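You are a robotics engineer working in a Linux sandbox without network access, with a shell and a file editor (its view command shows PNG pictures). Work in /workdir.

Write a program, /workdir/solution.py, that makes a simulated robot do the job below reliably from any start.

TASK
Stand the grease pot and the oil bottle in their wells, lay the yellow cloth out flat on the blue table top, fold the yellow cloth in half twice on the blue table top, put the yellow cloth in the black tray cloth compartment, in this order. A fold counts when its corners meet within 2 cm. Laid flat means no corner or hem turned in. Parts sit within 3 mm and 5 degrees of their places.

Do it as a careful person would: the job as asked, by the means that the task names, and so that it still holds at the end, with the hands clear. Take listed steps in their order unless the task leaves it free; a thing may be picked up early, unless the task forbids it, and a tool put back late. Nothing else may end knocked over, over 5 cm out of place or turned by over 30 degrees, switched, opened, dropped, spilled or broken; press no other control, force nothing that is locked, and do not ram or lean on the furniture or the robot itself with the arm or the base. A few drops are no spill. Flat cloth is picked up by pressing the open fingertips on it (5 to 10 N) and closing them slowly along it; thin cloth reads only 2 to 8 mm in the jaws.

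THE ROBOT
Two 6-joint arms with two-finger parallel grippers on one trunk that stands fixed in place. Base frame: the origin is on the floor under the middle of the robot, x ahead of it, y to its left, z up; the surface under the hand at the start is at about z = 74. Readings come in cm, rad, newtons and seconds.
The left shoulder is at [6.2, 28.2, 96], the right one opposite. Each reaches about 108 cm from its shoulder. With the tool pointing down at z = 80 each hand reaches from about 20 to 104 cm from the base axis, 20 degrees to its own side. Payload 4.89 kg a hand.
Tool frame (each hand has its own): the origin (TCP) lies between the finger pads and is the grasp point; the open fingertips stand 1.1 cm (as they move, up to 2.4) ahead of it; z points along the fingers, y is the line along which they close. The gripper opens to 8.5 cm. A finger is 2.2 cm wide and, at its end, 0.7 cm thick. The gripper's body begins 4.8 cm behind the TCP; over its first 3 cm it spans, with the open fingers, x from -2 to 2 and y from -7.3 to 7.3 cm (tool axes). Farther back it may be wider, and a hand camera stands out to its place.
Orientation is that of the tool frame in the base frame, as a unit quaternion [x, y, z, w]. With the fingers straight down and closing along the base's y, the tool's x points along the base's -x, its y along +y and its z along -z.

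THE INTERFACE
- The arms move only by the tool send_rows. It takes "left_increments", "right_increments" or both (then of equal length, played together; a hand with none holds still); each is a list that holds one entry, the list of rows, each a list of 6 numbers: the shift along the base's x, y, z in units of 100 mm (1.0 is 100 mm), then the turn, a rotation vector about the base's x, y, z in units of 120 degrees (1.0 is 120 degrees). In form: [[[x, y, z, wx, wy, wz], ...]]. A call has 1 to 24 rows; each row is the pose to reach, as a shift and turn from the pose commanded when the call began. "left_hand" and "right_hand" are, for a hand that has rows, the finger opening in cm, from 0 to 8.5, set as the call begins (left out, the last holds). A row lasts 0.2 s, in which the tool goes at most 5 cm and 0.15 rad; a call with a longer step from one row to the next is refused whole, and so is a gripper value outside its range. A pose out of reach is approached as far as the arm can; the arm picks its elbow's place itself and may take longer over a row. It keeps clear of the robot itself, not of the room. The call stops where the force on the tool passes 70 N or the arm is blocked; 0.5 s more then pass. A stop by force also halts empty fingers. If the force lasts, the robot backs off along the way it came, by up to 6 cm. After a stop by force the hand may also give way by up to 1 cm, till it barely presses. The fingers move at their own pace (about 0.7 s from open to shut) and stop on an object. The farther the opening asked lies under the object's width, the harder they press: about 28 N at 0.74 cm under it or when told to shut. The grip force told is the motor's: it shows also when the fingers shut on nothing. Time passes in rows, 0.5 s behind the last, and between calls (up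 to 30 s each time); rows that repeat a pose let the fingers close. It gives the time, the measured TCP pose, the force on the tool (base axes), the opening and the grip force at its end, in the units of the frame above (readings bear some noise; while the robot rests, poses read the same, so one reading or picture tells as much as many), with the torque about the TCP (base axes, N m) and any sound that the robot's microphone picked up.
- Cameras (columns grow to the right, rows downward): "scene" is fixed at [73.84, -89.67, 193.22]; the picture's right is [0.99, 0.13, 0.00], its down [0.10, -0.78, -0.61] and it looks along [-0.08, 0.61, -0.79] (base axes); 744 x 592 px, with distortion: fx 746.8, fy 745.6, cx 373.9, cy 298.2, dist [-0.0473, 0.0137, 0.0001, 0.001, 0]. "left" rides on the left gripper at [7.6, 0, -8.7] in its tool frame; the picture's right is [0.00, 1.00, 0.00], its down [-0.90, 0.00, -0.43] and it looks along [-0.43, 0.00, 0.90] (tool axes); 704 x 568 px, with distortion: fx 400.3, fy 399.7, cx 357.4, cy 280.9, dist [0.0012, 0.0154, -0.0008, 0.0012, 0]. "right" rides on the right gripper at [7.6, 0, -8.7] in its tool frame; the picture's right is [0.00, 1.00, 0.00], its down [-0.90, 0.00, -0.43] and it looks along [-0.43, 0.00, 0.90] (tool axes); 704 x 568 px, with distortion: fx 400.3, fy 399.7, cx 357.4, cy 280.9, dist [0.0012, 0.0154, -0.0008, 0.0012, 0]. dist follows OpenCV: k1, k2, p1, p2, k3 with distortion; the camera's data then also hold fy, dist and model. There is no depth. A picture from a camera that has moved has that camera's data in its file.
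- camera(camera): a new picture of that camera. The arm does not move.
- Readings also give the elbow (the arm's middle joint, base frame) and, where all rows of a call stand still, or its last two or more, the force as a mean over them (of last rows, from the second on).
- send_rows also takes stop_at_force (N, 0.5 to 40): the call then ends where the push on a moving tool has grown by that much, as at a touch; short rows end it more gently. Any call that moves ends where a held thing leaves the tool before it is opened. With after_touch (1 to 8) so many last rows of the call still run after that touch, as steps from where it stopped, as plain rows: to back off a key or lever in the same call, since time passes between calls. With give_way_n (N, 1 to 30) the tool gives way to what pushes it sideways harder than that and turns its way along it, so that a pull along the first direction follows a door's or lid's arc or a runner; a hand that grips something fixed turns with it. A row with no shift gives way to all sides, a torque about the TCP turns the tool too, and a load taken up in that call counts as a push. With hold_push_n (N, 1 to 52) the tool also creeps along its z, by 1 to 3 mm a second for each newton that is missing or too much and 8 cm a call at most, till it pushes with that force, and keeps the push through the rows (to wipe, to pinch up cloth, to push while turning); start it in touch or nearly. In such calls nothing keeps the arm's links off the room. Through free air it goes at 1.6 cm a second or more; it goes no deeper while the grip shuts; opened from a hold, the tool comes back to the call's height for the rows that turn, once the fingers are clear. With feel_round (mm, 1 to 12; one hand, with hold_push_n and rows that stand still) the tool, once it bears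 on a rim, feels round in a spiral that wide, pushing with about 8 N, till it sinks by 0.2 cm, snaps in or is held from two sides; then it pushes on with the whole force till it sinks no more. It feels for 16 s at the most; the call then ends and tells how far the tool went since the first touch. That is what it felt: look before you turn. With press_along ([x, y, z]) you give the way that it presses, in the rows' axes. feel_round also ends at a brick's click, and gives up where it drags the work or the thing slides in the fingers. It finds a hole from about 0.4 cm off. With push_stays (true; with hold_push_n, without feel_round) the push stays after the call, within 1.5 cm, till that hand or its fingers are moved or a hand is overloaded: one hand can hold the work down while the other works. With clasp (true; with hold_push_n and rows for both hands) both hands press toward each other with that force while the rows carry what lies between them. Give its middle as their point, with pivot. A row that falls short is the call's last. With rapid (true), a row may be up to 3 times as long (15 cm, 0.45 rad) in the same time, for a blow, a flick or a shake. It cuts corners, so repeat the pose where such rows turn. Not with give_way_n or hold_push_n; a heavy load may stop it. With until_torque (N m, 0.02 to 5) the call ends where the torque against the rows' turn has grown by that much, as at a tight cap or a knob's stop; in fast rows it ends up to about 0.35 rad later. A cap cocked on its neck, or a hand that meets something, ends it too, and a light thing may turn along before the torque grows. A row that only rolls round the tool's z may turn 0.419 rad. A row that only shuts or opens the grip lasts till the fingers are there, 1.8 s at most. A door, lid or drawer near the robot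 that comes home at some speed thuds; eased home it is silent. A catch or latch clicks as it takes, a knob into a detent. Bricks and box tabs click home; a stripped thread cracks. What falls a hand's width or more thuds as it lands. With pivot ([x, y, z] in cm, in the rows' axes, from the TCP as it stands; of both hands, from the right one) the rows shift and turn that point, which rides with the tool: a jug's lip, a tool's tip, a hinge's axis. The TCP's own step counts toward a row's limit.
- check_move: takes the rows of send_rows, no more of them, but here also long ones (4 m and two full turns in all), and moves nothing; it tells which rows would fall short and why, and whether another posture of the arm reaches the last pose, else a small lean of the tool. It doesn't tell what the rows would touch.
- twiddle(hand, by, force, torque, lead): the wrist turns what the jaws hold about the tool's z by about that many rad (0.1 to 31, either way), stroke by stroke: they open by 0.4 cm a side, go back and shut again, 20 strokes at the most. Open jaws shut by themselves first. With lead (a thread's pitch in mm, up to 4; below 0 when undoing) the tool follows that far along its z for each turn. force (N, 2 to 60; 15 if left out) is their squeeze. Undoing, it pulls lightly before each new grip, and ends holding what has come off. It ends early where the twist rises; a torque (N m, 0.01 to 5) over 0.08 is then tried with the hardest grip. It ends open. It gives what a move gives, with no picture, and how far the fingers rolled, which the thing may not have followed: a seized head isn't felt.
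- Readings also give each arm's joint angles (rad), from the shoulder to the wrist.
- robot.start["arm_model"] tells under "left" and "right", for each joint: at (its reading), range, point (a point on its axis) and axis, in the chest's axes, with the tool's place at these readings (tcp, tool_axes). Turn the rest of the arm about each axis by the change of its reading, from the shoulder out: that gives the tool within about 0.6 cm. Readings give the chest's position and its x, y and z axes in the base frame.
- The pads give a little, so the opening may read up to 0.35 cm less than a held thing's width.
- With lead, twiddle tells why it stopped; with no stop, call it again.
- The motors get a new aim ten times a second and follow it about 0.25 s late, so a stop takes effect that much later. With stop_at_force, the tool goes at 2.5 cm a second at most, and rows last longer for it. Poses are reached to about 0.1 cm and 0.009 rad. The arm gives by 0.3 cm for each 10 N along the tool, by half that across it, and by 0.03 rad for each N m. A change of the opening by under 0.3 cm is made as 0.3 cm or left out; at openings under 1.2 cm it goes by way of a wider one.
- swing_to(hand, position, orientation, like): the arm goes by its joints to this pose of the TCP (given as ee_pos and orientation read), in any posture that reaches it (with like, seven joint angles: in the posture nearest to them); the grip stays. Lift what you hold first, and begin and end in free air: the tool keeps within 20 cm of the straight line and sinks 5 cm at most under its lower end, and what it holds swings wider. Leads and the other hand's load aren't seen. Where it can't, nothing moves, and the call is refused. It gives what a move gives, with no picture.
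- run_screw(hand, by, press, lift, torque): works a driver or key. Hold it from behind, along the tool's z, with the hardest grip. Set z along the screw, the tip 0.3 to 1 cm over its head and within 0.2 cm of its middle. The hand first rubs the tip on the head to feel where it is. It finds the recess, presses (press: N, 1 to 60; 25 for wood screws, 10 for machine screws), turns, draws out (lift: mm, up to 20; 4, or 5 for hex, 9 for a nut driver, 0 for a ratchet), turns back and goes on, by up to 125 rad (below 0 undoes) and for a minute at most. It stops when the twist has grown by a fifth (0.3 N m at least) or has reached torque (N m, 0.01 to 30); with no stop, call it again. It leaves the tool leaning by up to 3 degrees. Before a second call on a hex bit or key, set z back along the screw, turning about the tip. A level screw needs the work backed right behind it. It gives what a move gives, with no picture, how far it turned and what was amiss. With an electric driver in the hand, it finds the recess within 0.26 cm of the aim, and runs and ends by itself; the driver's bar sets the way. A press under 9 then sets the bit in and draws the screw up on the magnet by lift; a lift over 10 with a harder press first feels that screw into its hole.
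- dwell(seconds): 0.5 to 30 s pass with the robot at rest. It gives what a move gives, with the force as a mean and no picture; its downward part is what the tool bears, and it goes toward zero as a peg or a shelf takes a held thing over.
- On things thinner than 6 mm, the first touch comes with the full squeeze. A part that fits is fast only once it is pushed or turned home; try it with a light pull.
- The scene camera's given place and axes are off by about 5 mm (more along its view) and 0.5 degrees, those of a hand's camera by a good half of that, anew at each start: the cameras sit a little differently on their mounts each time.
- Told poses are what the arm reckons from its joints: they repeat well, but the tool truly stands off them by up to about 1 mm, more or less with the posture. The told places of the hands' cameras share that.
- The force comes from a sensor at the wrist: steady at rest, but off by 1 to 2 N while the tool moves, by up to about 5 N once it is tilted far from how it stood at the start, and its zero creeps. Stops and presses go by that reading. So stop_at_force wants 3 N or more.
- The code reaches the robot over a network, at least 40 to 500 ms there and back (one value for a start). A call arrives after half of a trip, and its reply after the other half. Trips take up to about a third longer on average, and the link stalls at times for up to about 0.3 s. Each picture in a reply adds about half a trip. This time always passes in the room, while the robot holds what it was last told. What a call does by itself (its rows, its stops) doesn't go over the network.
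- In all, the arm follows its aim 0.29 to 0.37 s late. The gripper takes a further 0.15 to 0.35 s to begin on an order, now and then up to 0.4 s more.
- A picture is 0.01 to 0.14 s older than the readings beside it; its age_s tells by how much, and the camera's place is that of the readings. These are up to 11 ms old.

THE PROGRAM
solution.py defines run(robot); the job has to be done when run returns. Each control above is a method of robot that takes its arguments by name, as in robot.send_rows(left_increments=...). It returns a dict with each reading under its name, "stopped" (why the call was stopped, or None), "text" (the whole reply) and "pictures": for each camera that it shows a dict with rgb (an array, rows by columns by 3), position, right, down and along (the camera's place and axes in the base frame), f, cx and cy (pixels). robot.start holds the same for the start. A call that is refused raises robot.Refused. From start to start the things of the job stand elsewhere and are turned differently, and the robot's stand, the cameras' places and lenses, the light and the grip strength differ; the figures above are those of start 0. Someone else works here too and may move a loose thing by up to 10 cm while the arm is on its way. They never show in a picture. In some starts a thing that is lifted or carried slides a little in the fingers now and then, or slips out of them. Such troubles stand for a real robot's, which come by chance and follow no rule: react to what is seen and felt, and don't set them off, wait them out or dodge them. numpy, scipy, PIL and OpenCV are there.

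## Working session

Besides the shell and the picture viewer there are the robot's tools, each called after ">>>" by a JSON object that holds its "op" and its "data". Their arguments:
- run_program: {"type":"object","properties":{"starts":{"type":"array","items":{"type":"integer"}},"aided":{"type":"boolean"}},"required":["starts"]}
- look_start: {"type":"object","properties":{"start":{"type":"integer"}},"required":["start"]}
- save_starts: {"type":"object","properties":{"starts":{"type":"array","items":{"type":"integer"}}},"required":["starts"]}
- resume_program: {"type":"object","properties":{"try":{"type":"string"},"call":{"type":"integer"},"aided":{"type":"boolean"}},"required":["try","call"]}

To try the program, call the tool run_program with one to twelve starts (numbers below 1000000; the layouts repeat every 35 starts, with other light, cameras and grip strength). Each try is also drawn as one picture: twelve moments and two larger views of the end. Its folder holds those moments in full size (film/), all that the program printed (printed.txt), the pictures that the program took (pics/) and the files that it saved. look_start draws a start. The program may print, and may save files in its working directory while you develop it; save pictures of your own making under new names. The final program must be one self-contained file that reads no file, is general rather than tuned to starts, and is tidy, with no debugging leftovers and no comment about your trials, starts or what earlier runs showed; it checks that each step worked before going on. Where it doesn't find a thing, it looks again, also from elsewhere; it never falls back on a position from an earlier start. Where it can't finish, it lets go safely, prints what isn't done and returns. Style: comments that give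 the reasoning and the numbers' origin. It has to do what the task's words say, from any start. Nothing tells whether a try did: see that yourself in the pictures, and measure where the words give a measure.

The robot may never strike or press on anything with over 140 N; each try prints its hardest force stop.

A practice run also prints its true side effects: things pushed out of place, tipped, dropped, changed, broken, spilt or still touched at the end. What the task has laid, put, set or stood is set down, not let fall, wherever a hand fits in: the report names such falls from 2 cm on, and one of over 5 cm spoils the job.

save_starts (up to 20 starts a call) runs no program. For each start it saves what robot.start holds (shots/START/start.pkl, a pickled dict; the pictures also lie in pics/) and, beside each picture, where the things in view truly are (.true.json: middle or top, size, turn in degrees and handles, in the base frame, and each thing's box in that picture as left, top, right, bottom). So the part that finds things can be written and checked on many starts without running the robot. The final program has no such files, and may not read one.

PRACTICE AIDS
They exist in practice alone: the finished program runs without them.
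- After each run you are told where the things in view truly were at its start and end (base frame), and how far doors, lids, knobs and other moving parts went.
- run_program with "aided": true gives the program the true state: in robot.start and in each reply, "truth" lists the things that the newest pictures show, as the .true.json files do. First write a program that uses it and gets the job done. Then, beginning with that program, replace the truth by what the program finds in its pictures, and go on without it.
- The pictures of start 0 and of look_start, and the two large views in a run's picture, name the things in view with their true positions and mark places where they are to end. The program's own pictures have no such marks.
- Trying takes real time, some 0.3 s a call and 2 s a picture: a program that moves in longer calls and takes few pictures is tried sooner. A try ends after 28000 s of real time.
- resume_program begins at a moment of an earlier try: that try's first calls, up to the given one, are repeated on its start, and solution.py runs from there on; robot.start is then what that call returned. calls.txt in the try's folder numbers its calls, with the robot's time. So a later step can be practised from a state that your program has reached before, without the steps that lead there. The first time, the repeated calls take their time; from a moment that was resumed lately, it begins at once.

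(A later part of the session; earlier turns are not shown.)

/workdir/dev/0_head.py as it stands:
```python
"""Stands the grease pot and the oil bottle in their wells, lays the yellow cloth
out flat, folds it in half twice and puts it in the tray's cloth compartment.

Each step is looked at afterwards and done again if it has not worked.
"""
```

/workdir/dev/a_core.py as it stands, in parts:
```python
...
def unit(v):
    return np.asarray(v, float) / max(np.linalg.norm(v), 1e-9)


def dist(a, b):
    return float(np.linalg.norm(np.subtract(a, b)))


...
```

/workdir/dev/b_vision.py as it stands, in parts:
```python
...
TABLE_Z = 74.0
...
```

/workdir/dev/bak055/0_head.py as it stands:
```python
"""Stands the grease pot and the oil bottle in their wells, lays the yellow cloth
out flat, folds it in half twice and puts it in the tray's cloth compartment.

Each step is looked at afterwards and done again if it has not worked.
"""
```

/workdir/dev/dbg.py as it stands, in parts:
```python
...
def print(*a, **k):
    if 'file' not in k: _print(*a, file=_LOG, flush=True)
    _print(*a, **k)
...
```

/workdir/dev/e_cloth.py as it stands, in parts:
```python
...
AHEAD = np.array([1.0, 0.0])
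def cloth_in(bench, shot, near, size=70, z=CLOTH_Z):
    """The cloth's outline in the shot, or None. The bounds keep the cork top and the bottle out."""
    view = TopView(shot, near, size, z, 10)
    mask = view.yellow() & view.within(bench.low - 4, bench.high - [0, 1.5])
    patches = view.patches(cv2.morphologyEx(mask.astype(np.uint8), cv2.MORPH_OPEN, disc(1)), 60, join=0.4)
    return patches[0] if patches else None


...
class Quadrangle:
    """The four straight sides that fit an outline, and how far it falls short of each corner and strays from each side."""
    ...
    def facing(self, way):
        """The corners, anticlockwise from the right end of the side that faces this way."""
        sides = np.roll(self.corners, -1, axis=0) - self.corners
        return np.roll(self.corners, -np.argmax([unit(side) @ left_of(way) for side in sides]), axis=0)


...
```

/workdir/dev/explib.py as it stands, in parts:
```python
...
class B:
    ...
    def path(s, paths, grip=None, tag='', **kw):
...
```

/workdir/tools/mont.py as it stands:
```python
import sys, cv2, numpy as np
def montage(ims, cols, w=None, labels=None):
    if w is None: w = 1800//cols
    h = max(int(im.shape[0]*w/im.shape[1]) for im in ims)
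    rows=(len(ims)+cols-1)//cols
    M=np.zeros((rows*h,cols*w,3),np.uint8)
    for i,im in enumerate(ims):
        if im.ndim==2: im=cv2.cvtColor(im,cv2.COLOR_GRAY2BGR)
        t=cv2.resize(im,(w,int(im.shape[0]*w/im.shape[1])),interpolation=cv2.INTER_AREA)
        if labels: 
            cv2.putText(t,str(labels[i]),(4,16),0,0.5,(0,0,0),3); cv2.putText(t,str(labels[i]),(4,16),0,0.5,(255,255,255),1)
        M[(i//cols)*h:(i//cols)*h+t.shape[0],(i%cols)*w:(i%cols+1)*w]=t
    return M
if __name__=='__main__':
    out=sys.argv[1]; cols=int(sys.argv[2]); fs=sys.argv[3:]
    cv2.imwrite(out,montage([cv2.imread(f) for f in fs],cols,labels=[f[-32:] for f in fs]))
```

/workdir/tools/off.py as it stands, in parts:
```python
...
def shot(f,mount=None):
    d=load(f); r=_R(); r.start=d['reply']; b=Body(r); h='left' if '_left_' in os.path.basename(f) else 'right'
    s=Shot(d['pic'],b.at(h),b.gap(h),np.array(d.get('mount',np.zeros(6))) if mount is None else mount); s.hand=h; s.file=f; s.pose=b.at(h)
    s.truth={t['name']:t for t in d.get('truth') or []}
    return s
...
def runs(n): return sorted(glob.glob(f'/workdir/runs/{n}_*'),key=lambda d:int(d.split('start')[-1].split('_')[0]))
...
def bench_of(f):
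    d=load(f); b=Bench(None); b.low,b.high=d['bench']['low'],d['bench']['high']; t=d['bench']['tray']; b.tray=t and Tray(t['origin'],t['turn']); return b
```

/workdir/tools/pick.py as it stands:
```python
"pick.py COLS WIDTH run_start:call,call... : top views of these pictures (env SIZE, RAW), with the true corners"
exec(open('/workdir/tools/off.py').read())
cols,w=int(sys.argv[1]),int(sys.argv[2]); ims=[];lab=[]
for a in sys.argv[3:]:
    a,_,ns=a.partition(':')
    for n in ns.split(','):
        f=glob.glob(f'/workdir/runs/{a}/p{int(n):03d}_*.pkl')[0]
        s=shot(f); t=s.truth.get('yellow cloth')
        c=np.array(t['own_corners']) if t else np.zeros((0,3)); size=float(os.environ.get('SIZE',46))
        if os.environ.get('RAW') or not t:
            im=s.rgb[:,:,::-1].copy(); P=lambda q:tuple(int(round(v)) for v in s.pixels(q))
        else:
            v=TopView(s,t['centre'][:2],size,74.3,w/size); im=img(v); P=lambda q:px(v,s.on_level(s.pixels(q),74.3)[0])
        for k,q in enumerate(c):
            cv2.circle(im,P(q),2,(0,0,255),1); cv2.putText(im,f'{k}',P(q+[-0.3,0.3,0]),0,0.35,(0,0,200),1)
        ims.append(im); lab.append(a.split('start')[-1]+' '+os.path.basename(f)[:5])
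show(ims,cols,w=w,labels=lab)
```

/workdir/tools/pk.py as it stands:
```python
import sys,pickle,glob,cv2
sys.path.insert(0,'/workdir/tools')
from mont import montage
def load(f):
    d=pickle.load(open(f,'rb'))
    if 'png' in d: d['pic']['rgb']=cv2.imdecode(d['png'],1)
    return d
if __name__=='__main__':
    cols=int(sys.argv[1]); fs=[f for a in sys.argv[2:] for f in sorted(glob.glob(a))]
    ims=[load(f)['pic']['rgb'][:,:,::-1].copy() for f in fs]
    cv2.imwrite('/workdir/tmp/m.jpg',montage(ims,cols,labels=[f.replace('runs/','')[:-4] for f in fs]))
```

```bash
cd /workdir && cat > tmp/c1.py <<'EOF'
exec(open('/workdir/tools/off.py').read())
for d in runs('064')+runs('063')+runs('055'):
    fs=sorted(glob.glob(d+'/p*.pkl'),key=lambda f:int(os.path.basename(f)[1:].split('_')[0])); flat=None; last2=None; out=[]
    for f in fs:
        if 'find_cloth' not in f: continue
        s=shot(f); t=s.truth.get('yellow cloth')
        if not t: continue
        b=bench_of(f); c=np.array(t['own_corners'])
        if t['lies_open']>0.95:
            cl=cloth_in(b,s,np.array(t['centre'][:2]))
            if cl is not None and cl.whole:
                q=Quadrangle(cl).facing(AHEAD); o=[int(np.argmin(np.linalg.norm(c[:,:2]-p,axis=1))) for p in q]; flat=(q,o); 
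        elif 0.45<t['lies_open']<0.56 and flat and 'find_folded' in f:
            cl=cloth_in(b,s,np.array(t['centre'][:2]),70,TABLE_Z+0.25)
            if cl is not None and cl.whole: last2=(Quadrangle(cl).facing(AHEAD),c,flat)
        elif t['lies_open']<0.3 and last2:
            q2,c2,(q,o)=last2; last2=None
            for T,B in ((0,3),(1,2)):
                L=dist(q[T],q[B]); w=unit(q2[T]-q2[B]); 
                out.append(f"L{L:.1f} e{dist(q2[T],q2[B])-L/2:5.2f} sum{(q2[T]-c2[o[T],:2])@w+(q2[T]-c2[o[B],:2])@w-L:5.1f} T-B{(c2[o[T],:2]-c2[o[B],:2])@w:5.1f} z{c2[o[T],2]-74.1:.1f},{c2[o[B],2]-74.1:.1f}")
            print(d[-12:],' | '.join(out[-2:]))
            break
EOF
python3 tmp/c1.py
```

```text
064_start703 L30.7 e 0.13 sum  0.1 T-B  0.4 z0.8,0.9 | L31.3 e-0.03 sum -0.1 T-B -0.1 z1.1,0.9
064_start704 L31.5 e 0.06 sum  0.4 T-B -0.3 z1.1,0.2 | L31.3 e 0.35 sum  0.3 T-B  0.2 z1.5,0.0
064_start711 L31.2 e-0.03 sum -2.0 T-B  2.1 z1.5,0.6 | L30.9 e 0.73 sum  0.0 T-B -0.3 z1.9,0.8
064_start735 L31.3 e-0.16 sum -0.3 T-B -0.5 z0.4,0.3 | L31.5 e 0.69 sum  0.3 T-B  1.7 z0.2,0.2
064_start738 L31.5 e-0.02 sum -0.7 T-B  0.8 z0.3,0.6 | L29.8 e 0.66 sum  1.2 T-B  0.2 z1.0,1.0
064_start739 L30.5 e 0.86 sum  1.0 T-B  1.2 z1.5,0.0 | L31.4 e-0.03 sum -1.5 T-B  1.2 z1.3,0.8
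064_start746 L31.1 e-0.03 sum -0.5 T-B  0.2 z1.3,0.0 | L31.1 e 0.78 sum -0.5 T-B  1.9 z0.2,0.9
064_start781 L31.4 e 0.06 sum  0.1 T-B  0.0 z0.7,0.2 | L31.2 e-0.09 sum -0.2 T-B  0.1 z1.3,0.8
063_start700 L31.3 e-0.22 sum -0.7 T-B  0.2 z0.9,0.5 | L31.3 e-0.07 sum -0.1 T-B  0.2 z0.5,0.4
063_start702 L30.9 e 0.14 sum  0.3 T-B  0.4 z0.6,0.7 | L31.7 e-0.15 sum  0.1 T-B -0.2 z0.1,0.0
063_start703 L31.4 e 0.05 sum  0.0 T-B -1.0 z1.2,0.3 | L31.1 e 0.29 sum  0.5 T-B -0.2 z1.4,0.9
063_start711 L30.7 e-0.00 sum -1.7 T-B  0.6 z0.5,1.3 | L31.9 e-0.04 sum -1.2 T-B  1.0 z1.3,0.0
063_start735 L31.5 e-0.26 sum -0.6 T-B -0.1 z0.8,0.6 | L31.8 e-0.16 sum -0.6 T-B  0.2 z0.2,0.0
063_start736 L30.1 e-0.72 sum -0.0 T-B -0.2 z1.5,1.2 | L31.2 e-0.10 sum -0.2 T-B  0.3 z1.7,0.6
063_start737 L31.4 e-0.23 sum -0.8 T-B  0.2 z1.0,0.5 | L30.9 e 0.21 sum  1.4 T-B -0.3 z0.8,0.0
063_start738 L31.9 e 1.18 sum  0.7 T-B  1.6 z0.4,0.5 | L30.4 e-0.11 sum -0.1 T-B -0.0 z1.3,1.2
063_start746 L31.9 e-0.06 sum -0.2 T-B -0.9 z0.3,0.0 | L31.5 e-0.03 sum -0.3 T-B -0.2 z1.8,0.7
055_start700 L31.6 e-0.12 sum -1.9 T-B  0.1 z1.6,0.2 | L30.6 e 0.73 sum  0.0 T-B -0.6 z1.7,0.4
055_start701 L31.7 e-0.19 sum -1.1 T-B  0.6 z0.2,0.0 | L30.2 e 0.22 sum  0.0 T-B  0.6 z1.3,1.1
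055_start702 L31.8 e 0.21 sum  0.6 T-B -0.8 z0.0,0.0 | L31.3 e-0.06 sum  0.2 T-B  0.5 z0.4,0.0
055_start703 L30.9 e 0.21 sum  0.0 T-B  1.0 z0.2,1.0 | L30.3 e 0.61 sum  0.4 T-B  0.5 z1.1,1.1
055_start704 L30.4 e-0.33 sum -0.7 T-B  0.4 z1.4,1.2 | L31.8 e-0.09 sum -0.5 T-B  0.7 z1.2,0.1
055_start705 L31.5 e-0.11 sum -0.8 T-B  0.5 z0.2,0.1 | L31.2 e-0.03 sum  0.4 T-B -0.2 z0.7,0.0
055_start706 L31.5 e-0.14 sum -0.9 T-B  0.6 z0.8,0.2 | L31.0 e-0.01 sum -0.6 T-B  0.1 z1.3,0.0
055_start711 L31.4 e 0.14 sum -0.3 T-B -0.7 z1.2,0.0 | L31.4 e 0.25 sum -0.3 T-B -0.5 z1.4,0.1
055_start712 L31.5 e-0.24 sum -0.1 T-B -0.4 z0.0,0.2 | L31.2 e-0.07 sum -0.2 T-B -0.4 z0.0,1.5
055_start724 L31.5 e-0.48 sum -4.8 T-B  3.9 z0.4,0.9 | L30.9 e-0.03 sum -4.6 T-B  4.9 z0.7,0.7
055_start725 L31.1 e 0.05 sum -0.1 T-B  0.4 z1.3,0.6 | L31.0 e 0.15 sum  0.6 T-B  0.3 z0.7,0.7
055_start733 L31.2 e-0.10 sum -0.1 T-B  0.0 z1.0,0.5 | L31.4 e-0.24 sum -0.4 T-B  0.5 z1.1,0.0
```

```bash
cd /workdir && RAW=1 python3 tools/pick.py 4 420 064_start703:264,285,290,300 064_start738:288,304,309,314 064_start711:374,404,430,440 2>&1 | tail -1; ls runs/064_start738 | sed -n '/p28/,/p32/p' | cut -c1-30 | tr '\n' ' '; awk '/^   #/{n=substr($1,2)+0} n>=297&&n<=308' runs/064_start738/log.txt | sed 's/, /,/g; s/  */ /g' | cut -c1-170
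```

```text
IndexError: list index out of range
p285_right_pressed.pkl p288_right_find_cloth-find_fol p290_right_corner-two0-0.pkl p292_right_corner-two0-9.pkl p294_right_corner-two1-0.pkl p296_right_corner-two1-9.pkl p299_right_lies_as_seen-<genex p309_right_shift_of-carry_over p314_right_find_cloth-find_fol p321_right_pressed.pkl  #297 [ 836] t=531.4 n=1 l [35.0,52.01,111.91,0.3,-0.0,0.0] F[-0.4,0.3,0.6] g2.49/0.1 
 #298 [ 838] t=534.2 n=10 {'right': 3.2} r [52.94,-5.52,84.13,-0.02,0.0,-0.08] F[-0.1,0.0,0.4] g3.21/0.1 
 #299 PIC right lies_as_seen-<genexpr>-hover ([[43.9,-36.3,74.7],[44.6,-4.7,75.1],[44.8,-4.9,75.1],[44.7,-36.1,74.4]],0.5,75.3)
 #300 [ 840] t=535.9 n=3 r [52.9,-5.61,75.55,-0.02,0.0,-0.08] F[-0.2,0.0,0.3] g3.21/0.0 
 #301 [ 843] t=537.8 n=6 {'stop_at_force': 4} r [53.02,-5.52,74.03,-0.02,-0.0,-0.07] F[0.3,-0.3,0.7] g3.21/0.0 stopped in row 6 (right hand): the force on the tool change
 #302 [ 845] t=538.9 n=2 {'hold_push_n': 6} r [53.03,-5.46,74.0,-0.02,-0.0,-0.07] F[-1.3,0.0,6.9] g3.24/0.6 
 #303 [ 848] t=540.1 n=2 {'hold_push_n': 5} r [53.02,-6.04,74.0,-0.02,-0.0,-0.07] F[-0.4,2.9,4.5] g3.27/0.8 
 #304 [ 854] t=542.0 n=2 {'right': 2.35} {'hold_push_n': 7} r [53.02,-6.05,74.04,-0.02,0.0,-0.07] F[0.4,2.6,6.4] g2.28/2.0 
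 #305 [ 862] t=544.2 n=2 {'right': 1.5} {'hold_push_n': 7} r [53.07,-6.22,74.09,-0.01,0.0,-0.08] F[0.7,0.2,6.8] g1.32/0.0 
 #306 [ 877] t=550.0 n=1 {'right': 0} r [53.08,-6.26,74.13,-0.01,0.01,-0.08] F[-0.2,-1.2,8.6] g0.6/3.4 
 #307 [ 884] t=552.3 n=8 r [53.0,-6.21,75.3,-0.01,-0.0,-0.07] F[-0.4,-0.7,-0.5] g0.24/21.4 
PINCH [('r',(3.2,0.6,0.08,0.7),(0.6,3.4),0.24,21.4)]
 #308 [ 899] t=557.3 n=21 r [52.48,-29.71,78.38,-0.03,0.01,0.53] F[1.0,-2.9,-1.6] g0.24/21.9 
```

```bash
cd /workdir; ls dev; wc -l dev/*.py; cat build.sh
```

```text
0_head.py
a_core.py
b_vision.py
bak052
bak055
c_bench.py
d_parts.py
dbg.py
e1.py
e10.py
e11.py
e12.py
e13.py
e14.py
e15.py
e16.py
e17.py
e18.py
e19.py
e2.py
e20.py
e3.py
e4.py
e5.py
e6.py
e7.py
e8.py
e9.py
e_cloth.py
explib.py
f_fold.py
old_e_cloth_029.txt
old_e_cloth_040.txt
old_f_fold_029.txt
old_f_fold_046.txt
r1.py
r10.py
r11.py
r12.py
r13.py
r14.py
r15.py
r2.py
r3.py
r4.py
r5.py
r6.py
r7.py
r8.py
r9.py
t_all.py
t_flat.py
t_one.py
t_parts.py
x2.py
x_common.py
x_more.py
x_new.py
x_vis.py
z_main.py
     5 dev/0_head.py
   257 dev/a_core.py
   137 dev/b_vision.py
   224 dev/c_bench.py
   297 dev/d_parts.py
    78 dev/dbg.py
    32 dev/e1.py
    38 dev/e10.py
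    37 dev/e11.py
    43 dev/e12.py
    47 dev/e13.py
    22 dev/e14.py
    10 dev/e15.py
    53 dev/e16.py
    11 dev/e17.py
    19 dev/e18.py
    65 dev/e19.py
    29 dev/e2.py
    10 dev/e20.py
    15 dev/e3.py
    25 dev/e4.py
    15 dev/e5.py
    49 dev/e6.py
    98 dev/e7.py
    42 dev/e8.py
    59 dev/e9.py
   600 dev/e_cloth.py
    74 dev/explib.py
   255 dev/f_fold.py
     5 dev/r1.py
    20 dev/r10.py
     6 dev/r11.py
     5 dev/r12.py
     9 dev/r13.py
    14 dev/r14.py
    33 dev/r15.py
    35 dev/r2.py
    21 dev/r3.py
    24 dev/r4.py
    14 dev/r5.py
    24 dev/r6.py
    18 dev/r7.py
    21 dev/r8.py
    23 dev/r9.py
     3 dev/t_all.py
    10 dev/t_flat.py
    51 dev/t_one.py
     8 dev/t_parts.py
    46 dev/x2.py
   212 dev/x_common.py
    62 dev/x_more.py
    63 dev/x_new.py
    19 dev/x_vis.py
    62 dev/z_main.py
  3454 total
#!/bin/bash
# build.sh MAIN : development build;  build.sh final : the program itself
cd /workdir
if [ "$1" = final ]; then
  cat dev/0_head.py dev/a_core.py dev/b_vision.py dev/c_bench.py dev/d_parts.py dev/e_cloth.py dev/f_fold.py dev/z_main.py | grep -v '# DEV$' > solution.py
else
  cat dev/0_head.py dev/a_core.py dev/b_vision.py dev/c_bench.py dev/d_parts.py dev/e_cloth.py dev/f_fold.py dev/z_main.py dev/dbg.py "$@" > solution.py
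fi
python3 tools/names.py; python3 -c "compile(open('/workdir/solution.py').read(),'s','exec')"
```

```bash
cd /workdir; cat dev/f_fold.py
```

```text
# ---------------------------------------------------------------------------
# Folding. Both hands pinch one side of the cloth at its ends, carry it over in
# an arc and lay it on the other side, whose corners they look at on the way.
# ---------------------------------------------------------------------------

HALF = CLOTH_SIDE / 2
LAYER = 0.125  # what each layer adds to the height at which the outline is seen


class Carry(NamedTuple):
    """One place on the side that is carried over."""
    start: np.ndarray   # where the edge is pinched
    goal: np.ndarray    # where that place is to lie
    corner: np.ndarray  # next to the goal; the hand looks at it on the way
    aside: np.ndarray   # along the side, towards that corner
    pinches: tuple


class Fold(NamedTuple):
    carries: dict  # by hand
    grips: dict
    way: np.ndarray
    lean: float    # of the fingers as they let go

    def releases(self, shifts=None):
        """Where the hands let go, if the goals have moved by shifts."""
        places, starts = [], [grip.poses()[1][:2] for grip in self.grips.values()]
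        for (hand, carry), start in zip(self.carries.items(), starts):
            places.append(carry.goal + ((start - carry.start) @ carry.aside) * carry.aside
                          - self.grips[hand].pinches[0].holds() * self.way + (shifts[hand] if shifts else 0))
        # A hem that is pulled taut between two hands would spring back when let go.
        excess = max(dist(places[0], places[-1]) - dist(starts[0], starts[-1]) + 0.1, 0) * unit(places[-1] - places[0])
        return dict(zip(self.carries, (places[0] + excess / 2, places[-1] - excess / 2)))

    def arcs(self, shifts=None):
        """The poses from grip to release. The cloth hangs straight under the fingers, so that it drags nothing along."""
        arcs, low = {}, release_height(self.lean)
        for hand, release in self.releases(shifts).items():
            grip = self.grips[hand].poses()[1]
            top = dist(grip[:2], release) / 2 - 1.5
            stations = [(0.02, 1.8, 0), (0.2, 0.45 * top, 0), (0.46, top, 0), (0.55, top - 0.5, 0.2),
                        (0.8, low + 0.4 * (top - low), 0.8), (0.88, low + 0.24 * (top - low), 0.9), (1, low, 1)]
            arcs[hand] = [within_reach(hand, pose(grip[:2] + share * (release - grip[:2]), TABLE_Z + z, grip[3],
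                                                  -leaning * self.lean * self.way)) for share, z, leaning in stations]
        return arcs


def plan_fold(bench, carries):
    """Which hand takes which place, and how. Leaning at the pinch is bad, and leaning at the release is good."""
    way, plans = unit(sum(carry.goal - carry.start for carry in carries)), []
    for hands, turns, lean in itertools.product(itertools.permutations(HANDS, len(carries)),
                                                itertools.product((-1, 0, 1), repeat=len(carries)), LEANS):
        grips = {hand: Grip(hand, carry.start, way, -carry.aside, closing_along(way, turn * np.pi), carry.pinches)
                 for hand, carry, turn in zip(hands, carries, turns)}
        fold = Fold(dict(zip(hands, carries)), grips, way, lean)
        if passable(bench, {hand: grip.poses() for hand, grip in grips.items()}, 0) and passable(bench, fold.arcs(), 0.5):
            plans.append((sum(6 * abs(grip.poses()[0][4:] @ grip.along) + fold.arcs()[hand][-1][4:] @ way
                              + (towards(grip.yaw) @ grip.along < 0) for hand, grip in grips.items()), fold))
    if not plans:
        raise Trouble("the cloth lies out of reach for folding")
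    fold = min(plans, key=lambda plan: plan[0])[1]
    log('FOLD plan', list(fold.grips), fold.lean, [g.poses()[0][3:].round(2).tolist() for g in fold.grips.values()], [a[-1][4:].round(2).tolist() for a in fold.arcs().values()])  # DEV
    return fold


def shift_of(bench, hand, carry, way):
    """How far the goal has moved (the pinch drags the cloth along), from the two hems at its corner; 0 for a hidden one."""
    view = TopView(bench.shoot(hand), carry.corner, 14, CLOTH_Z + 0.1, 20)
    cloth = cv2.morphologyEx(view.yellow().astype(np.uint8), cv2.MORPH_OPEN, disc(2))
    rim = (cloth > cv2.erode(cloth, disc(1))) & (cv2.erode(view.seen.astype(np.uint8), disc(4)) > 0)
    axes = np.array([way, carry.aside])
    offsets, shift = (view.places[rim] - carry.corner) @ axes.T, np.zeros(2)
    for k in (0, 1, 0):
        hem = offsets[(np.abs(offsets[:, k]) < 2.5) & (np.abs(offsets[:, 1 - k] - shift[1 - k] + 2.8) < 1.5), k]
        if len(hem) > view.scale:
            shift[k] = np.median(hem)
    log('SHIFT', hand, shift.round(2))  # DEV
    return shift @ axes


def carry_over(bench, fold):
    body = bench.body
    body.carry({hand: poses[:-1] for hand, poses in fold.arcs().items()}, speed=1.5)
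    arcs = fold.arcs({hand: shift_of(bench, hand, carry, fold.way) for hand, carry in fold.carries.items()})
    body.carry({hand: poses[-1:] for hand, poses in arcs.items()}, speed=1)
    log('HELD', [(body.gap(h), body.force(h).round(1).tolist()) for h in fold.grips])  # DEV
    let_go_of_hem(body, list(fold.grips), fold.way)


def find_folded(bench, near, layers):
    return find_cloth(bench, near, 38, TABLE_Z + LAYER * layers)


def is_folded(cloth, layers):
    """Whether the outline is the rectangle that so many layers make, with no flap turned back on it.

    A layer that ends 2 cm off the others makes the rectangle 1 cm wider. The creases take up to 1.3 cm.
    """
    if not is_neat(cloth):
        return False
    quad = Quadrangle(cloth)
    excess = np.sort(quad.sides) - [HALF, HALF, 4 * HALF / layers, 4 * HALF / layers]
    log('FOLDED?', layers, excess.round(1), quad.missing.round(1), quad.dents.round(1), 'ridges', len(ridges_of(cloth, 1)), len(ridges_of(cloth, 2)))  # DEV
    return (excess.min() > -1.5 and excess.max() < 1.8 and quad.missing.max() < 1.5 and quad.dents.max() < 1.2
            and len(ridges_of(cloth, 2)) < 150)


def smooth_fold(bench, near, way, layers):
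    """Smooths the corners that the pinches have creased, and whatever else stands up along that side; gives the outline."""
    cloth = find_folded(bench, near, layers)
    report(f'carried{layers}', cloth)  # DEV
    for first in (True, False, False):
        if not is_neat(cloth):
            break
        right, left = Quadrangle(cloth).facing(way)[:2]
        along = unit(left - right)
        ridges = (ridges_of(cloth, 1.2) - right) @ np.array([along, left_of(along)]).T  # along the side, back from it
        ridges = ridges[ridges[:, 1] < 8]
        if not first and len(ridges) < 60:
            break
        places = [1.05, dist(left, right) - 1.05]
        if not first:
            places = [np.clip(ridges[np.argmax(ridges[:, 1]), 0], *places)]
        for place in places:
            behind = ridges[np.abs(ridges[:, 0] - place) < 2.5, 1].max(initial=0) + 0.7
            log('SWEEP', round(place, 1), round(behind, 1), len(ridges))  # DEV
            smooth(bench, right + place * along, way, max(behind, 3.5))
        cloth = find_folded(bench, cloth.middle, layers)
        report(f'smoothed{layers}', cloth)  # DEV
    return cloth


def fold_in_half(bench, cloth, way, layers):
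    """Folds the cloth, which has so many layers, along way; gives its outline afterwards.

    Seen along way, the second fold has the cloth's corners on its right and the first crease on its left.
    Pressing level on those two loose corners, the outer finger would pass over the lower one, so they are scooped.
    """
    single = (PLAIN, LEANING, SCOOP)
    for _ in range(3):
        right_goal, left_goal, left, right = Quadrangle(cloth).facing(way)
        aside = unit(right + right_goal - left - left_goal)
        ends = [End(right, right_goal, aside, 1.3, 0.0, single), End(left, left_goal, -aside, 1.3, 0.0, single)]
        if layers == 2:
            ends = [ends[0]._replace(inset=1.5, spare=0.3, pinches=(SCOOP,) * 3), ends[1]._replace(spare=0.3)]
        fold = plan_fold(bench, ends)
        grips = take(bench, cloth, fold.grips)
        if grips:
            carry_over(bench, fold._replace(grips=grips))
            cloth = smooth_fold(bench, (cloth.middle + (right_goal + left_goal) / 2) / 2, fold.way, 2 * layers)
            if not is_folded(cloth, 2 * layers):
                raise Trouble("the corners of a fold do not meet")
            return cloth
        cloth = find_cloth(bench, cloth.middle) if layers == 1 else find_folded(bench, cloth.middle, layers)
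        if not (unevenness(cloth) <= 1 if layers == 1 else is_folded(cloth, layers)):
            break
    raise Trouble("the cloth's corners cannot be pinched up for a fold")


# ---------------------------------------------------------------------------
# Putting the packet away. Pinched from above it would open, so one hand pins
# it while the other slides a finger under its folded edge, the nose; by that
# it is drawn over the tray's wall.
# ---------------------------------------------------------------------------

BITE = 3.6  # how far the fingers reach over and under the nose


def take_by_nose(bench, cloth):
    """Grips the packet's nose with the left hand; gives the way in which the nose points, or None."""
    body, gap, pin_gap = bench.body, 3.0, 5.0
    quad = Quadrangle(cloth)
    corners = quad.facing(bench.tray.axes[1])
    out = -left_of(unit(corners[1] - corners[0]))
    offsets = cloth.outline - quad.middle
    nose = quad.middle + out * np.max(offsets[np.abs(offsets @ left_of(out)) < 1.5] @ out)

    def wedge(inside, z=TABLE_Z, aside=0.0):
        """The pose with the lower finger's outer edge so far under the nose, at height z."""
        reach, short = gap / 2 + 0.7, tips_short(gap)
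        return pose(nose + aside * left_of(out) - (inside + reach * np.cos(lean) + short * np.sin(lean)) * out,
                    z + reach * np.sin(lean) - short * np.cos(lean), closing_along(out, 0), -lean * out)

    for lean in (0.85, 0.8, 0.75, 0.7):  # as flat as leaves the wrist clear of the bottle
        pin = within_reach("right", pose(nose - 6 * out, TABLE_Z, closing_along(left_of(out), heading(out)), (1.15 - lean) * out))
        if passable(bench, {"left": [wedge(-2), wedge(BITE)], "right": [pin, pin]}, 0.4):
            break
    else:
        raise Trouble("the folded cloth lies out of reach")
    if not hover(bench, cloth, {"right": raised(pin, 10), "left": wedge(-4, TABLE_Z + 8)}, {"right": pin_gap, "left": gap}):
        return None
    body.move({"right": raised(pin, 3 - tips_short(pin_gap))})
    body.move({"right": raised(pin, -1.5)}, speed=0.5, stop_at_force=4)
    body.stay(["right"], 2, hold_push_n=4, push_stays=True)
    body.move({"left": wedge(-2, TABLE_Z + 1)})
    body.move({"left": wedge(-2, TABLE_Z - 1)}, speed=0.5, stop_at_force=3)
    z = body.at("left")[2] - wedge(-2, 0)[2] + 0.05
    # Sawing from side to side, the finger works its way under the nose instead of pushing it.
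    body.follow({"left": [wedge(-2, z)] + [wedge(inside, z, 0.9 * (-1)**k * (0 < k < 12))
                                           for k, inside in enumerate(np.linspace(-0.7, BITE, 13))]}, speed=0.5)
    body.set_jaws({"left": 1.5})
    body.set_jaws({"left": 0})
    log('WEDGED', lean, body.gap('left'), body.squeeze('left'))  # DEV
    body.follow(bench.ways_to({"right": PARK["right"]})[0])
    if holding(body, ["left"]):
        return out
    let_go_of_nose(body, out)
    return None


def let_go_of_nose(body, out):
    body.set_jaws({"left": 2.5})
    off = body.at("left") + [*(1.5 * out), 0.5, 0, 0, 0]
    backwards = np.r_[-axes_of(off)[:, 2], 0, 0, 0]
    body.follow({"left": [off, off + 5 * backwards, raised(off + 6 * backwards, 5)]}, speed=1)


def draw_into_tray(bench, out):
    """Draws the packet by its raised nose over the wall, with its open corners trailing, and lets go."""
    body, across, tail = bench.body, bench.tray.axes[1], HALF - BITE
    start = body.at("left")
    flat = np.linalg.norm(start[4:])
    stations = [(-4, 5, flat), (tail - 1, 5, flat), (tail + 1, 4.5, flat - 0.05), (tail + 2.85, 1.9, 0.7)]  # past the wall, height, lean
    way = [start + [*(0.3 * out), 1.5, 0, 0, 0], pose(start[:2] + 3 * out, TABLE_Z + 5, start[3], start[4:])]
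    way += [pose(bench.tray.point((0, TRAY_LOW[1] + past)), TABLE_Z + z, closing_along(across, start[3]), -lean * across)
            for past, z, lean in stations]
    body.carry({"left": way}, speed=1)
    body.picture('left', 'down'); stack('down')  # DEV
    let_go_of_nose(body, across)


def put_away(bench, cloth):
    for _ in range(3):
        for part in PARTS:  # measures anew where they and the tray stand
            in_well(bench, bench.nearer(bench.tray.origin), part)
        cloth = find_folded(bench, cloth.middle, 4)
        if not is_folded(cloth, 4):
            break
        out = take_by_nose(bench, cloth)
        if out is not None:
            draw_into_tray(bench, out)
            cloth = find_cloth(bench, bench.tray.origin, 38, TRAY_FLOOR + 4 * LAYER)
            stack('drawn')  # DEV
            if is_neat(cloth):  # on the way the loose corners have risen again
                right, left = Quadrangle(cloth).facing(-bench.tray.axes[1])[:2]
                smooth(bench, right + 1.05 * unit(left - right), -bench.tray.axes[1])
            bench.find_tray(bench.nearer(bench.tray.origin))
            cloth = find_cloth(bench, bench.tray.origin, 38, TRAY_FLOOR + 4 * LAYER)
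            log('IN TRAY', bench.tray.local(cloth.outline).min(0).round(1), bench.tray.local(cloth.outline).max(0).round(1)); stack('end')  # DEV
            if is_folded(cloth, 4) and bench.tray.inside(cloth.outline).min() > -0.2:
                return
            break
    raise Trouble("the cloth does not come to lie folded in its compartment")
```

```bash
cd /workdir; cat dev/t_one.py; cat dev/t_all.py; cat dev/dbg.py
```

```text
class Late(Exception): pass
_send2 = Body.send
def send2(self, *a, **k):
    if time.time() - _T0 > LIMIT: raise Late()
    _send2(self, *a, **k)
Body.send = send2
LIMIT = 1350
SMALL = Pinch(3.2, 0.6, 0.08, 0.7)
def corner_shots(bench, corner, out, tag):
    for aside in (0, 9):
        hand = bench.nearer(corner)
        bench.travel({hand: viewpoint(hand, corner + aside * out, 20, heading(-out)), other(hand): PARK[other(hand)]}, {hand: OPEN})
        bench.body.picture(hand, f'corner-{tag}-{aside}')
def corner_of(cloth, way, k):
    c = Quadrangle(cloth).facing(way); return c[k], unit(unit(c[k] - c[k - 1]) + unit(c[k] - c[(k + 1) % 4]))
def see_to_cloth(bench, undone):
    v = STARTS.index(START()); scoop = (SCOOP, SMALL)[v % 2]; share = (0.5, 0.535)[v // 2 % 2]; log('VAR', scoop, share)
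    cloth = lay_flat(bench, False); log('FLAT DONE'); order_of(cloth); body = bench.body
    way = -AHEAD; single = (PLAIN, LEANING, SCOOP)
    rg, lg, left, right = Quadrangle(cloth).facing(way); aside = unit(right + rg - left - lg)
    fold = plan_fold(bench, [Carry(right - 1.3 * aside, rg - 1.3 * aside, rg, aside, single), Carry(left + 1.3 * aside, lg + 1.3 * aside, lg, -aside, single)])
    grips = take(bench, cloth, fold.grips)
    carry_over(bench, fold._replace(grips=grips))
    cloth = find_folded(bench, (cloth.middle + (rg + lg) / 2) / 2, 2); report('carried2', cloth)
    right, left = Quadrangle(cloth).facing(way)[:2]; along = unit(left - right)
    for place in (1.05, dist(left, right) - 1.05): (smooth if v < 6 else press_down)(bench, right + place * along, fold.way)
    cloth = find_folded(bench, cloth.middle, 2); report('smoothed2', cloth)
    for k in (0, 1): corner_shots(bench, *corner_of(cloth, way, k), f'two{k}')
    way = -left_of(AHEAD)
    rg, lg, left, right = Quadrangle(cloth).facing(way); aside = unit(right + rg - left - lg)
    fold = plan_fold(bench, [Carry(right + share * (left - right), rg + share * (lg - rg) - 0.3 * way, rg, aside, (scoop,) * 3)])
    hand = list(fold.grips)[0]; bench.travel({other(hand): PARK[other(hand)]})
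    grips = take(bench, cloth, fold.grips)
    carry_over(bench, fold._replace(grips=grips))
    cloth = find_folded(bench, (cloth.middle + (rg + lg) / 2) / 2, 4); report('carried4', cloth); is_folded(cloth, 4)
    rg, lg = Quadrangle(cloth).facing(way)[:2]
    hand = press_down(bench, rg + share * (lg - rg), fold.way)
    cloth = find_folded(bench, cloth.middle, 4); report('smoothed4', cloth); is_folded(cloth, 4)
    corner_shots(bench, *corner_of(cloth, way, 0), 'four')
    out = take_by_nose(bench, cloth)
    draw_into_tray(bench, out)
    cloth = find_cloth(bench, bench.tray.origin, 38, TRAY_FLOOR + 4 * LAYER); stack('drawn'); is_folded(cloth, 4)
    corner_shots(bench, *corner_of(cloth, way, 0), 'tray')
    raise Late()
STARTS = [700, 702, 703, 704, 711, 735, 737, 738, 739, 746, 772, 781]
_run = run
def run(robot):
    try: _run(robot)
    except Late: pass
    except Exception:
        import traceback; log(traceback.format_exc()); print('EXC')
_run = run
def run(robot): stage(_run, robot)
ATTEMPTS = 2
# ---- development only -------------------------------------------------------
import os, pickle, time
_T0 = time.time(); _N = [0]; TRUTH = {}; DEV = {}
def START(): return int(os.getcwd().split('start')[-1].split('_')[0])
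def _remember(reply):
    for t in reply.get('truth') or []: TRUTH[t['name']] = t
def cloth_truth():
    c = TRUTH.get('yellow cloth')
    return None if c is None else (c['own_corners'], c['lies_open'], c['top_z'])
def corner_gaps():
    c = np.array(TRUTH['yellow cloth']['own_corners'])
    return {f'{i}{j}': round(dist(c[i], c[j]), 1) for i in range(4) for j in range(i + 1, 4)}
_LOG = open('log.txt', 'w')
def log(*a): print(*a, file=_LOG, flush=True)
_print = print
def print(*a, **k):
    if 'file' not in k: _print(*a, file=_LOG, flush=True)
    _print(*a, **k)
_send, _picture = Body.send, Body.picture
def send(self, rows, jaws=None, **options):
    _send(self, rows, jaws, **options)
    L = self.readings; _N[0] += 1
    s = ' | '.join(f"{h[0]} {np.round(self.at(h), 2).tolist()} F{L[h+'_contact_force']} g{L[h+'_finger_gap']}/{L[h+'_grasp_force']}" for h in rows)
    log(f"   #{_N[0]} [{time.time()-_T0:5.0f}] t={L['time_s']} n={len(next(iter(rows.values())))} {jaws or ''} {options or ''} {s}", (L['stopped'] or '')[:110])
    extra = [l for l in L['text'].split('\n') if not l.startswith(('time_s', 'left_', 'right_', 'chest', 'left joints', 'right joints', 'truth')) and l.strip() and l != L['stopped']]
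    extra = [l for l in extra if not l.startswith('stops so far')]
    if extra: log('      TEXT:', ' / '.join(extra)[:500])
def picture(self, camera, tag=''):
    r = self.robot.camera(camera=camera); _N[0] += 1
    TRUTH.pop('yellow cloth', None); _remember(r)
    P = r['pictures'][camera]
    rec = dict(pic={k: v for k, v in P.items() if k != 'rgb'}, png=cv2.imencode('.png', np.asarray(P['rgb'], np.uint8))[1], truth=r.get('truth'), reply={k: v for k, v in self.readings.items() if k not in ('pictures', 'truth', 'text')})
    if 'bench' in DEV and camera in HANDS: rec['mount'] = DEV['bench'].mounts[camera]; rec['bench'] = dict(low=DEV['bench'].low, high=DEV['bench'].high, tray=DEV['bench'].tray and vars(DEV['bench'].tray))
    if not tag:
        import inspect
        tag = '-'.join(f.function for f in inspect.stack()[1:5] if f.function not in ('shoot', 'look', 'view', 'run', '<module>', '<dictcomp>', '<listcomp>'))
    pickle.dump(rec, open(f'p{_N[0]:03d}_{camera}_{tag}.pkl', 'wb'))
    log(f'   #{_N[0]} PIC {camera} {tag}', cloth_truth() or '')
    return P
Body.send, Body.picture = send, picture
def nearest_own(xy):
    c = cloth_truth()
    if c is None: return None
    d = [dist(p[:2], xy) for p in c[0]]; k = int(np.argmin(d))
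    return f'{k}:{d[k]:.1f}'
def restore(robot, run):
    "the bench as it was in an earlier try"
    import glob
    body = Body(robot); body.readings = robot.dwell(seconds=0.5); bench = Bench(body); DEV['bench'] = bench
    for h in HANDS:
        d = pickle.load(open(sorted(glob.glob(f'/workdir/runs/{run}/p*_{h}_*.pkl'))[-1], 'rb')); bench.mounts[h] = d['mount']
    bench.low, bench.high = d['bench']['low'], d['bench']['high']; bench.tray = Tray(d['bench']['tray']['origin'], d['bench']['tray']['turn'])
    for p in PARTS: bench.posts[p.name] = (bench.tray.point(p.well), p.width / 2, TRAY_FLOOR + p.height)
    return bench
def stage(f, *a):
    try: return f(*a)
    except Exception:
        import traceback; log(traceback.format_exc()); print('EXC', traceback.format_exc()[-90:])
def own_offsets(quad):
    "true corners against the fitted quadrangle: distance and height"
    if not cloth_truth(): return ''
    c = np.array(cloth_truth()[0]); out = []
    for q in quad:
        k = int(np.argmin(np.linalg.norm(c[:, :2] - q, axis=1))); out.append(f'{k}:{dist(c[k, :2], q):.1f}/{c[k, 2] - 74.1:.1f}')
    return ' '.join(out)
def stack(tag):
    if not cloth_truth(): return
    c = np.array(cloth_truth()[0]); m = c.mean(0); xy = max(dist(p[:2], q[:2]) for p in c for q in c)
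    log('STACK', tag, '3d', max(corner_gaps().values()), 'xy', round(xy, 1), [(k, (c[k] - [m[0], m[1], 74.1]).round(1).tolist()) for k in DEV.get('order', range(4))])
def report(tag, cloth):
    log('RIDGE', tag, len(ridges_of(cloth, 1.2)), len(ridges_of(cloth, 2)))
    if not cloth_truth() or 'order' not in DEV: return
    c = np.array(cloth_truth()[0]); fr, fl, nl, nr = DEV['order']
    if tag.endswith('2'): log('FOLD1', tag, 'T-B', (c[fl] - c[nl]).round(1), (c[fr] - c[nr]).round(1), 'z', (c[[nl, nr], 2] - 74.1).round(1))
    else: stack(tag)
def order_of(cloth):
    if not cloth_truth(): return
    c = np.array(cloth_truth()[0]); DEV['order'] = [int(np.argmin(np.linalg.norm(c[:, :2] - q, axis=1))) for q in Quadrangle(cloth).facing(np.array([1.0, 0]))]; return DEV['order']
```

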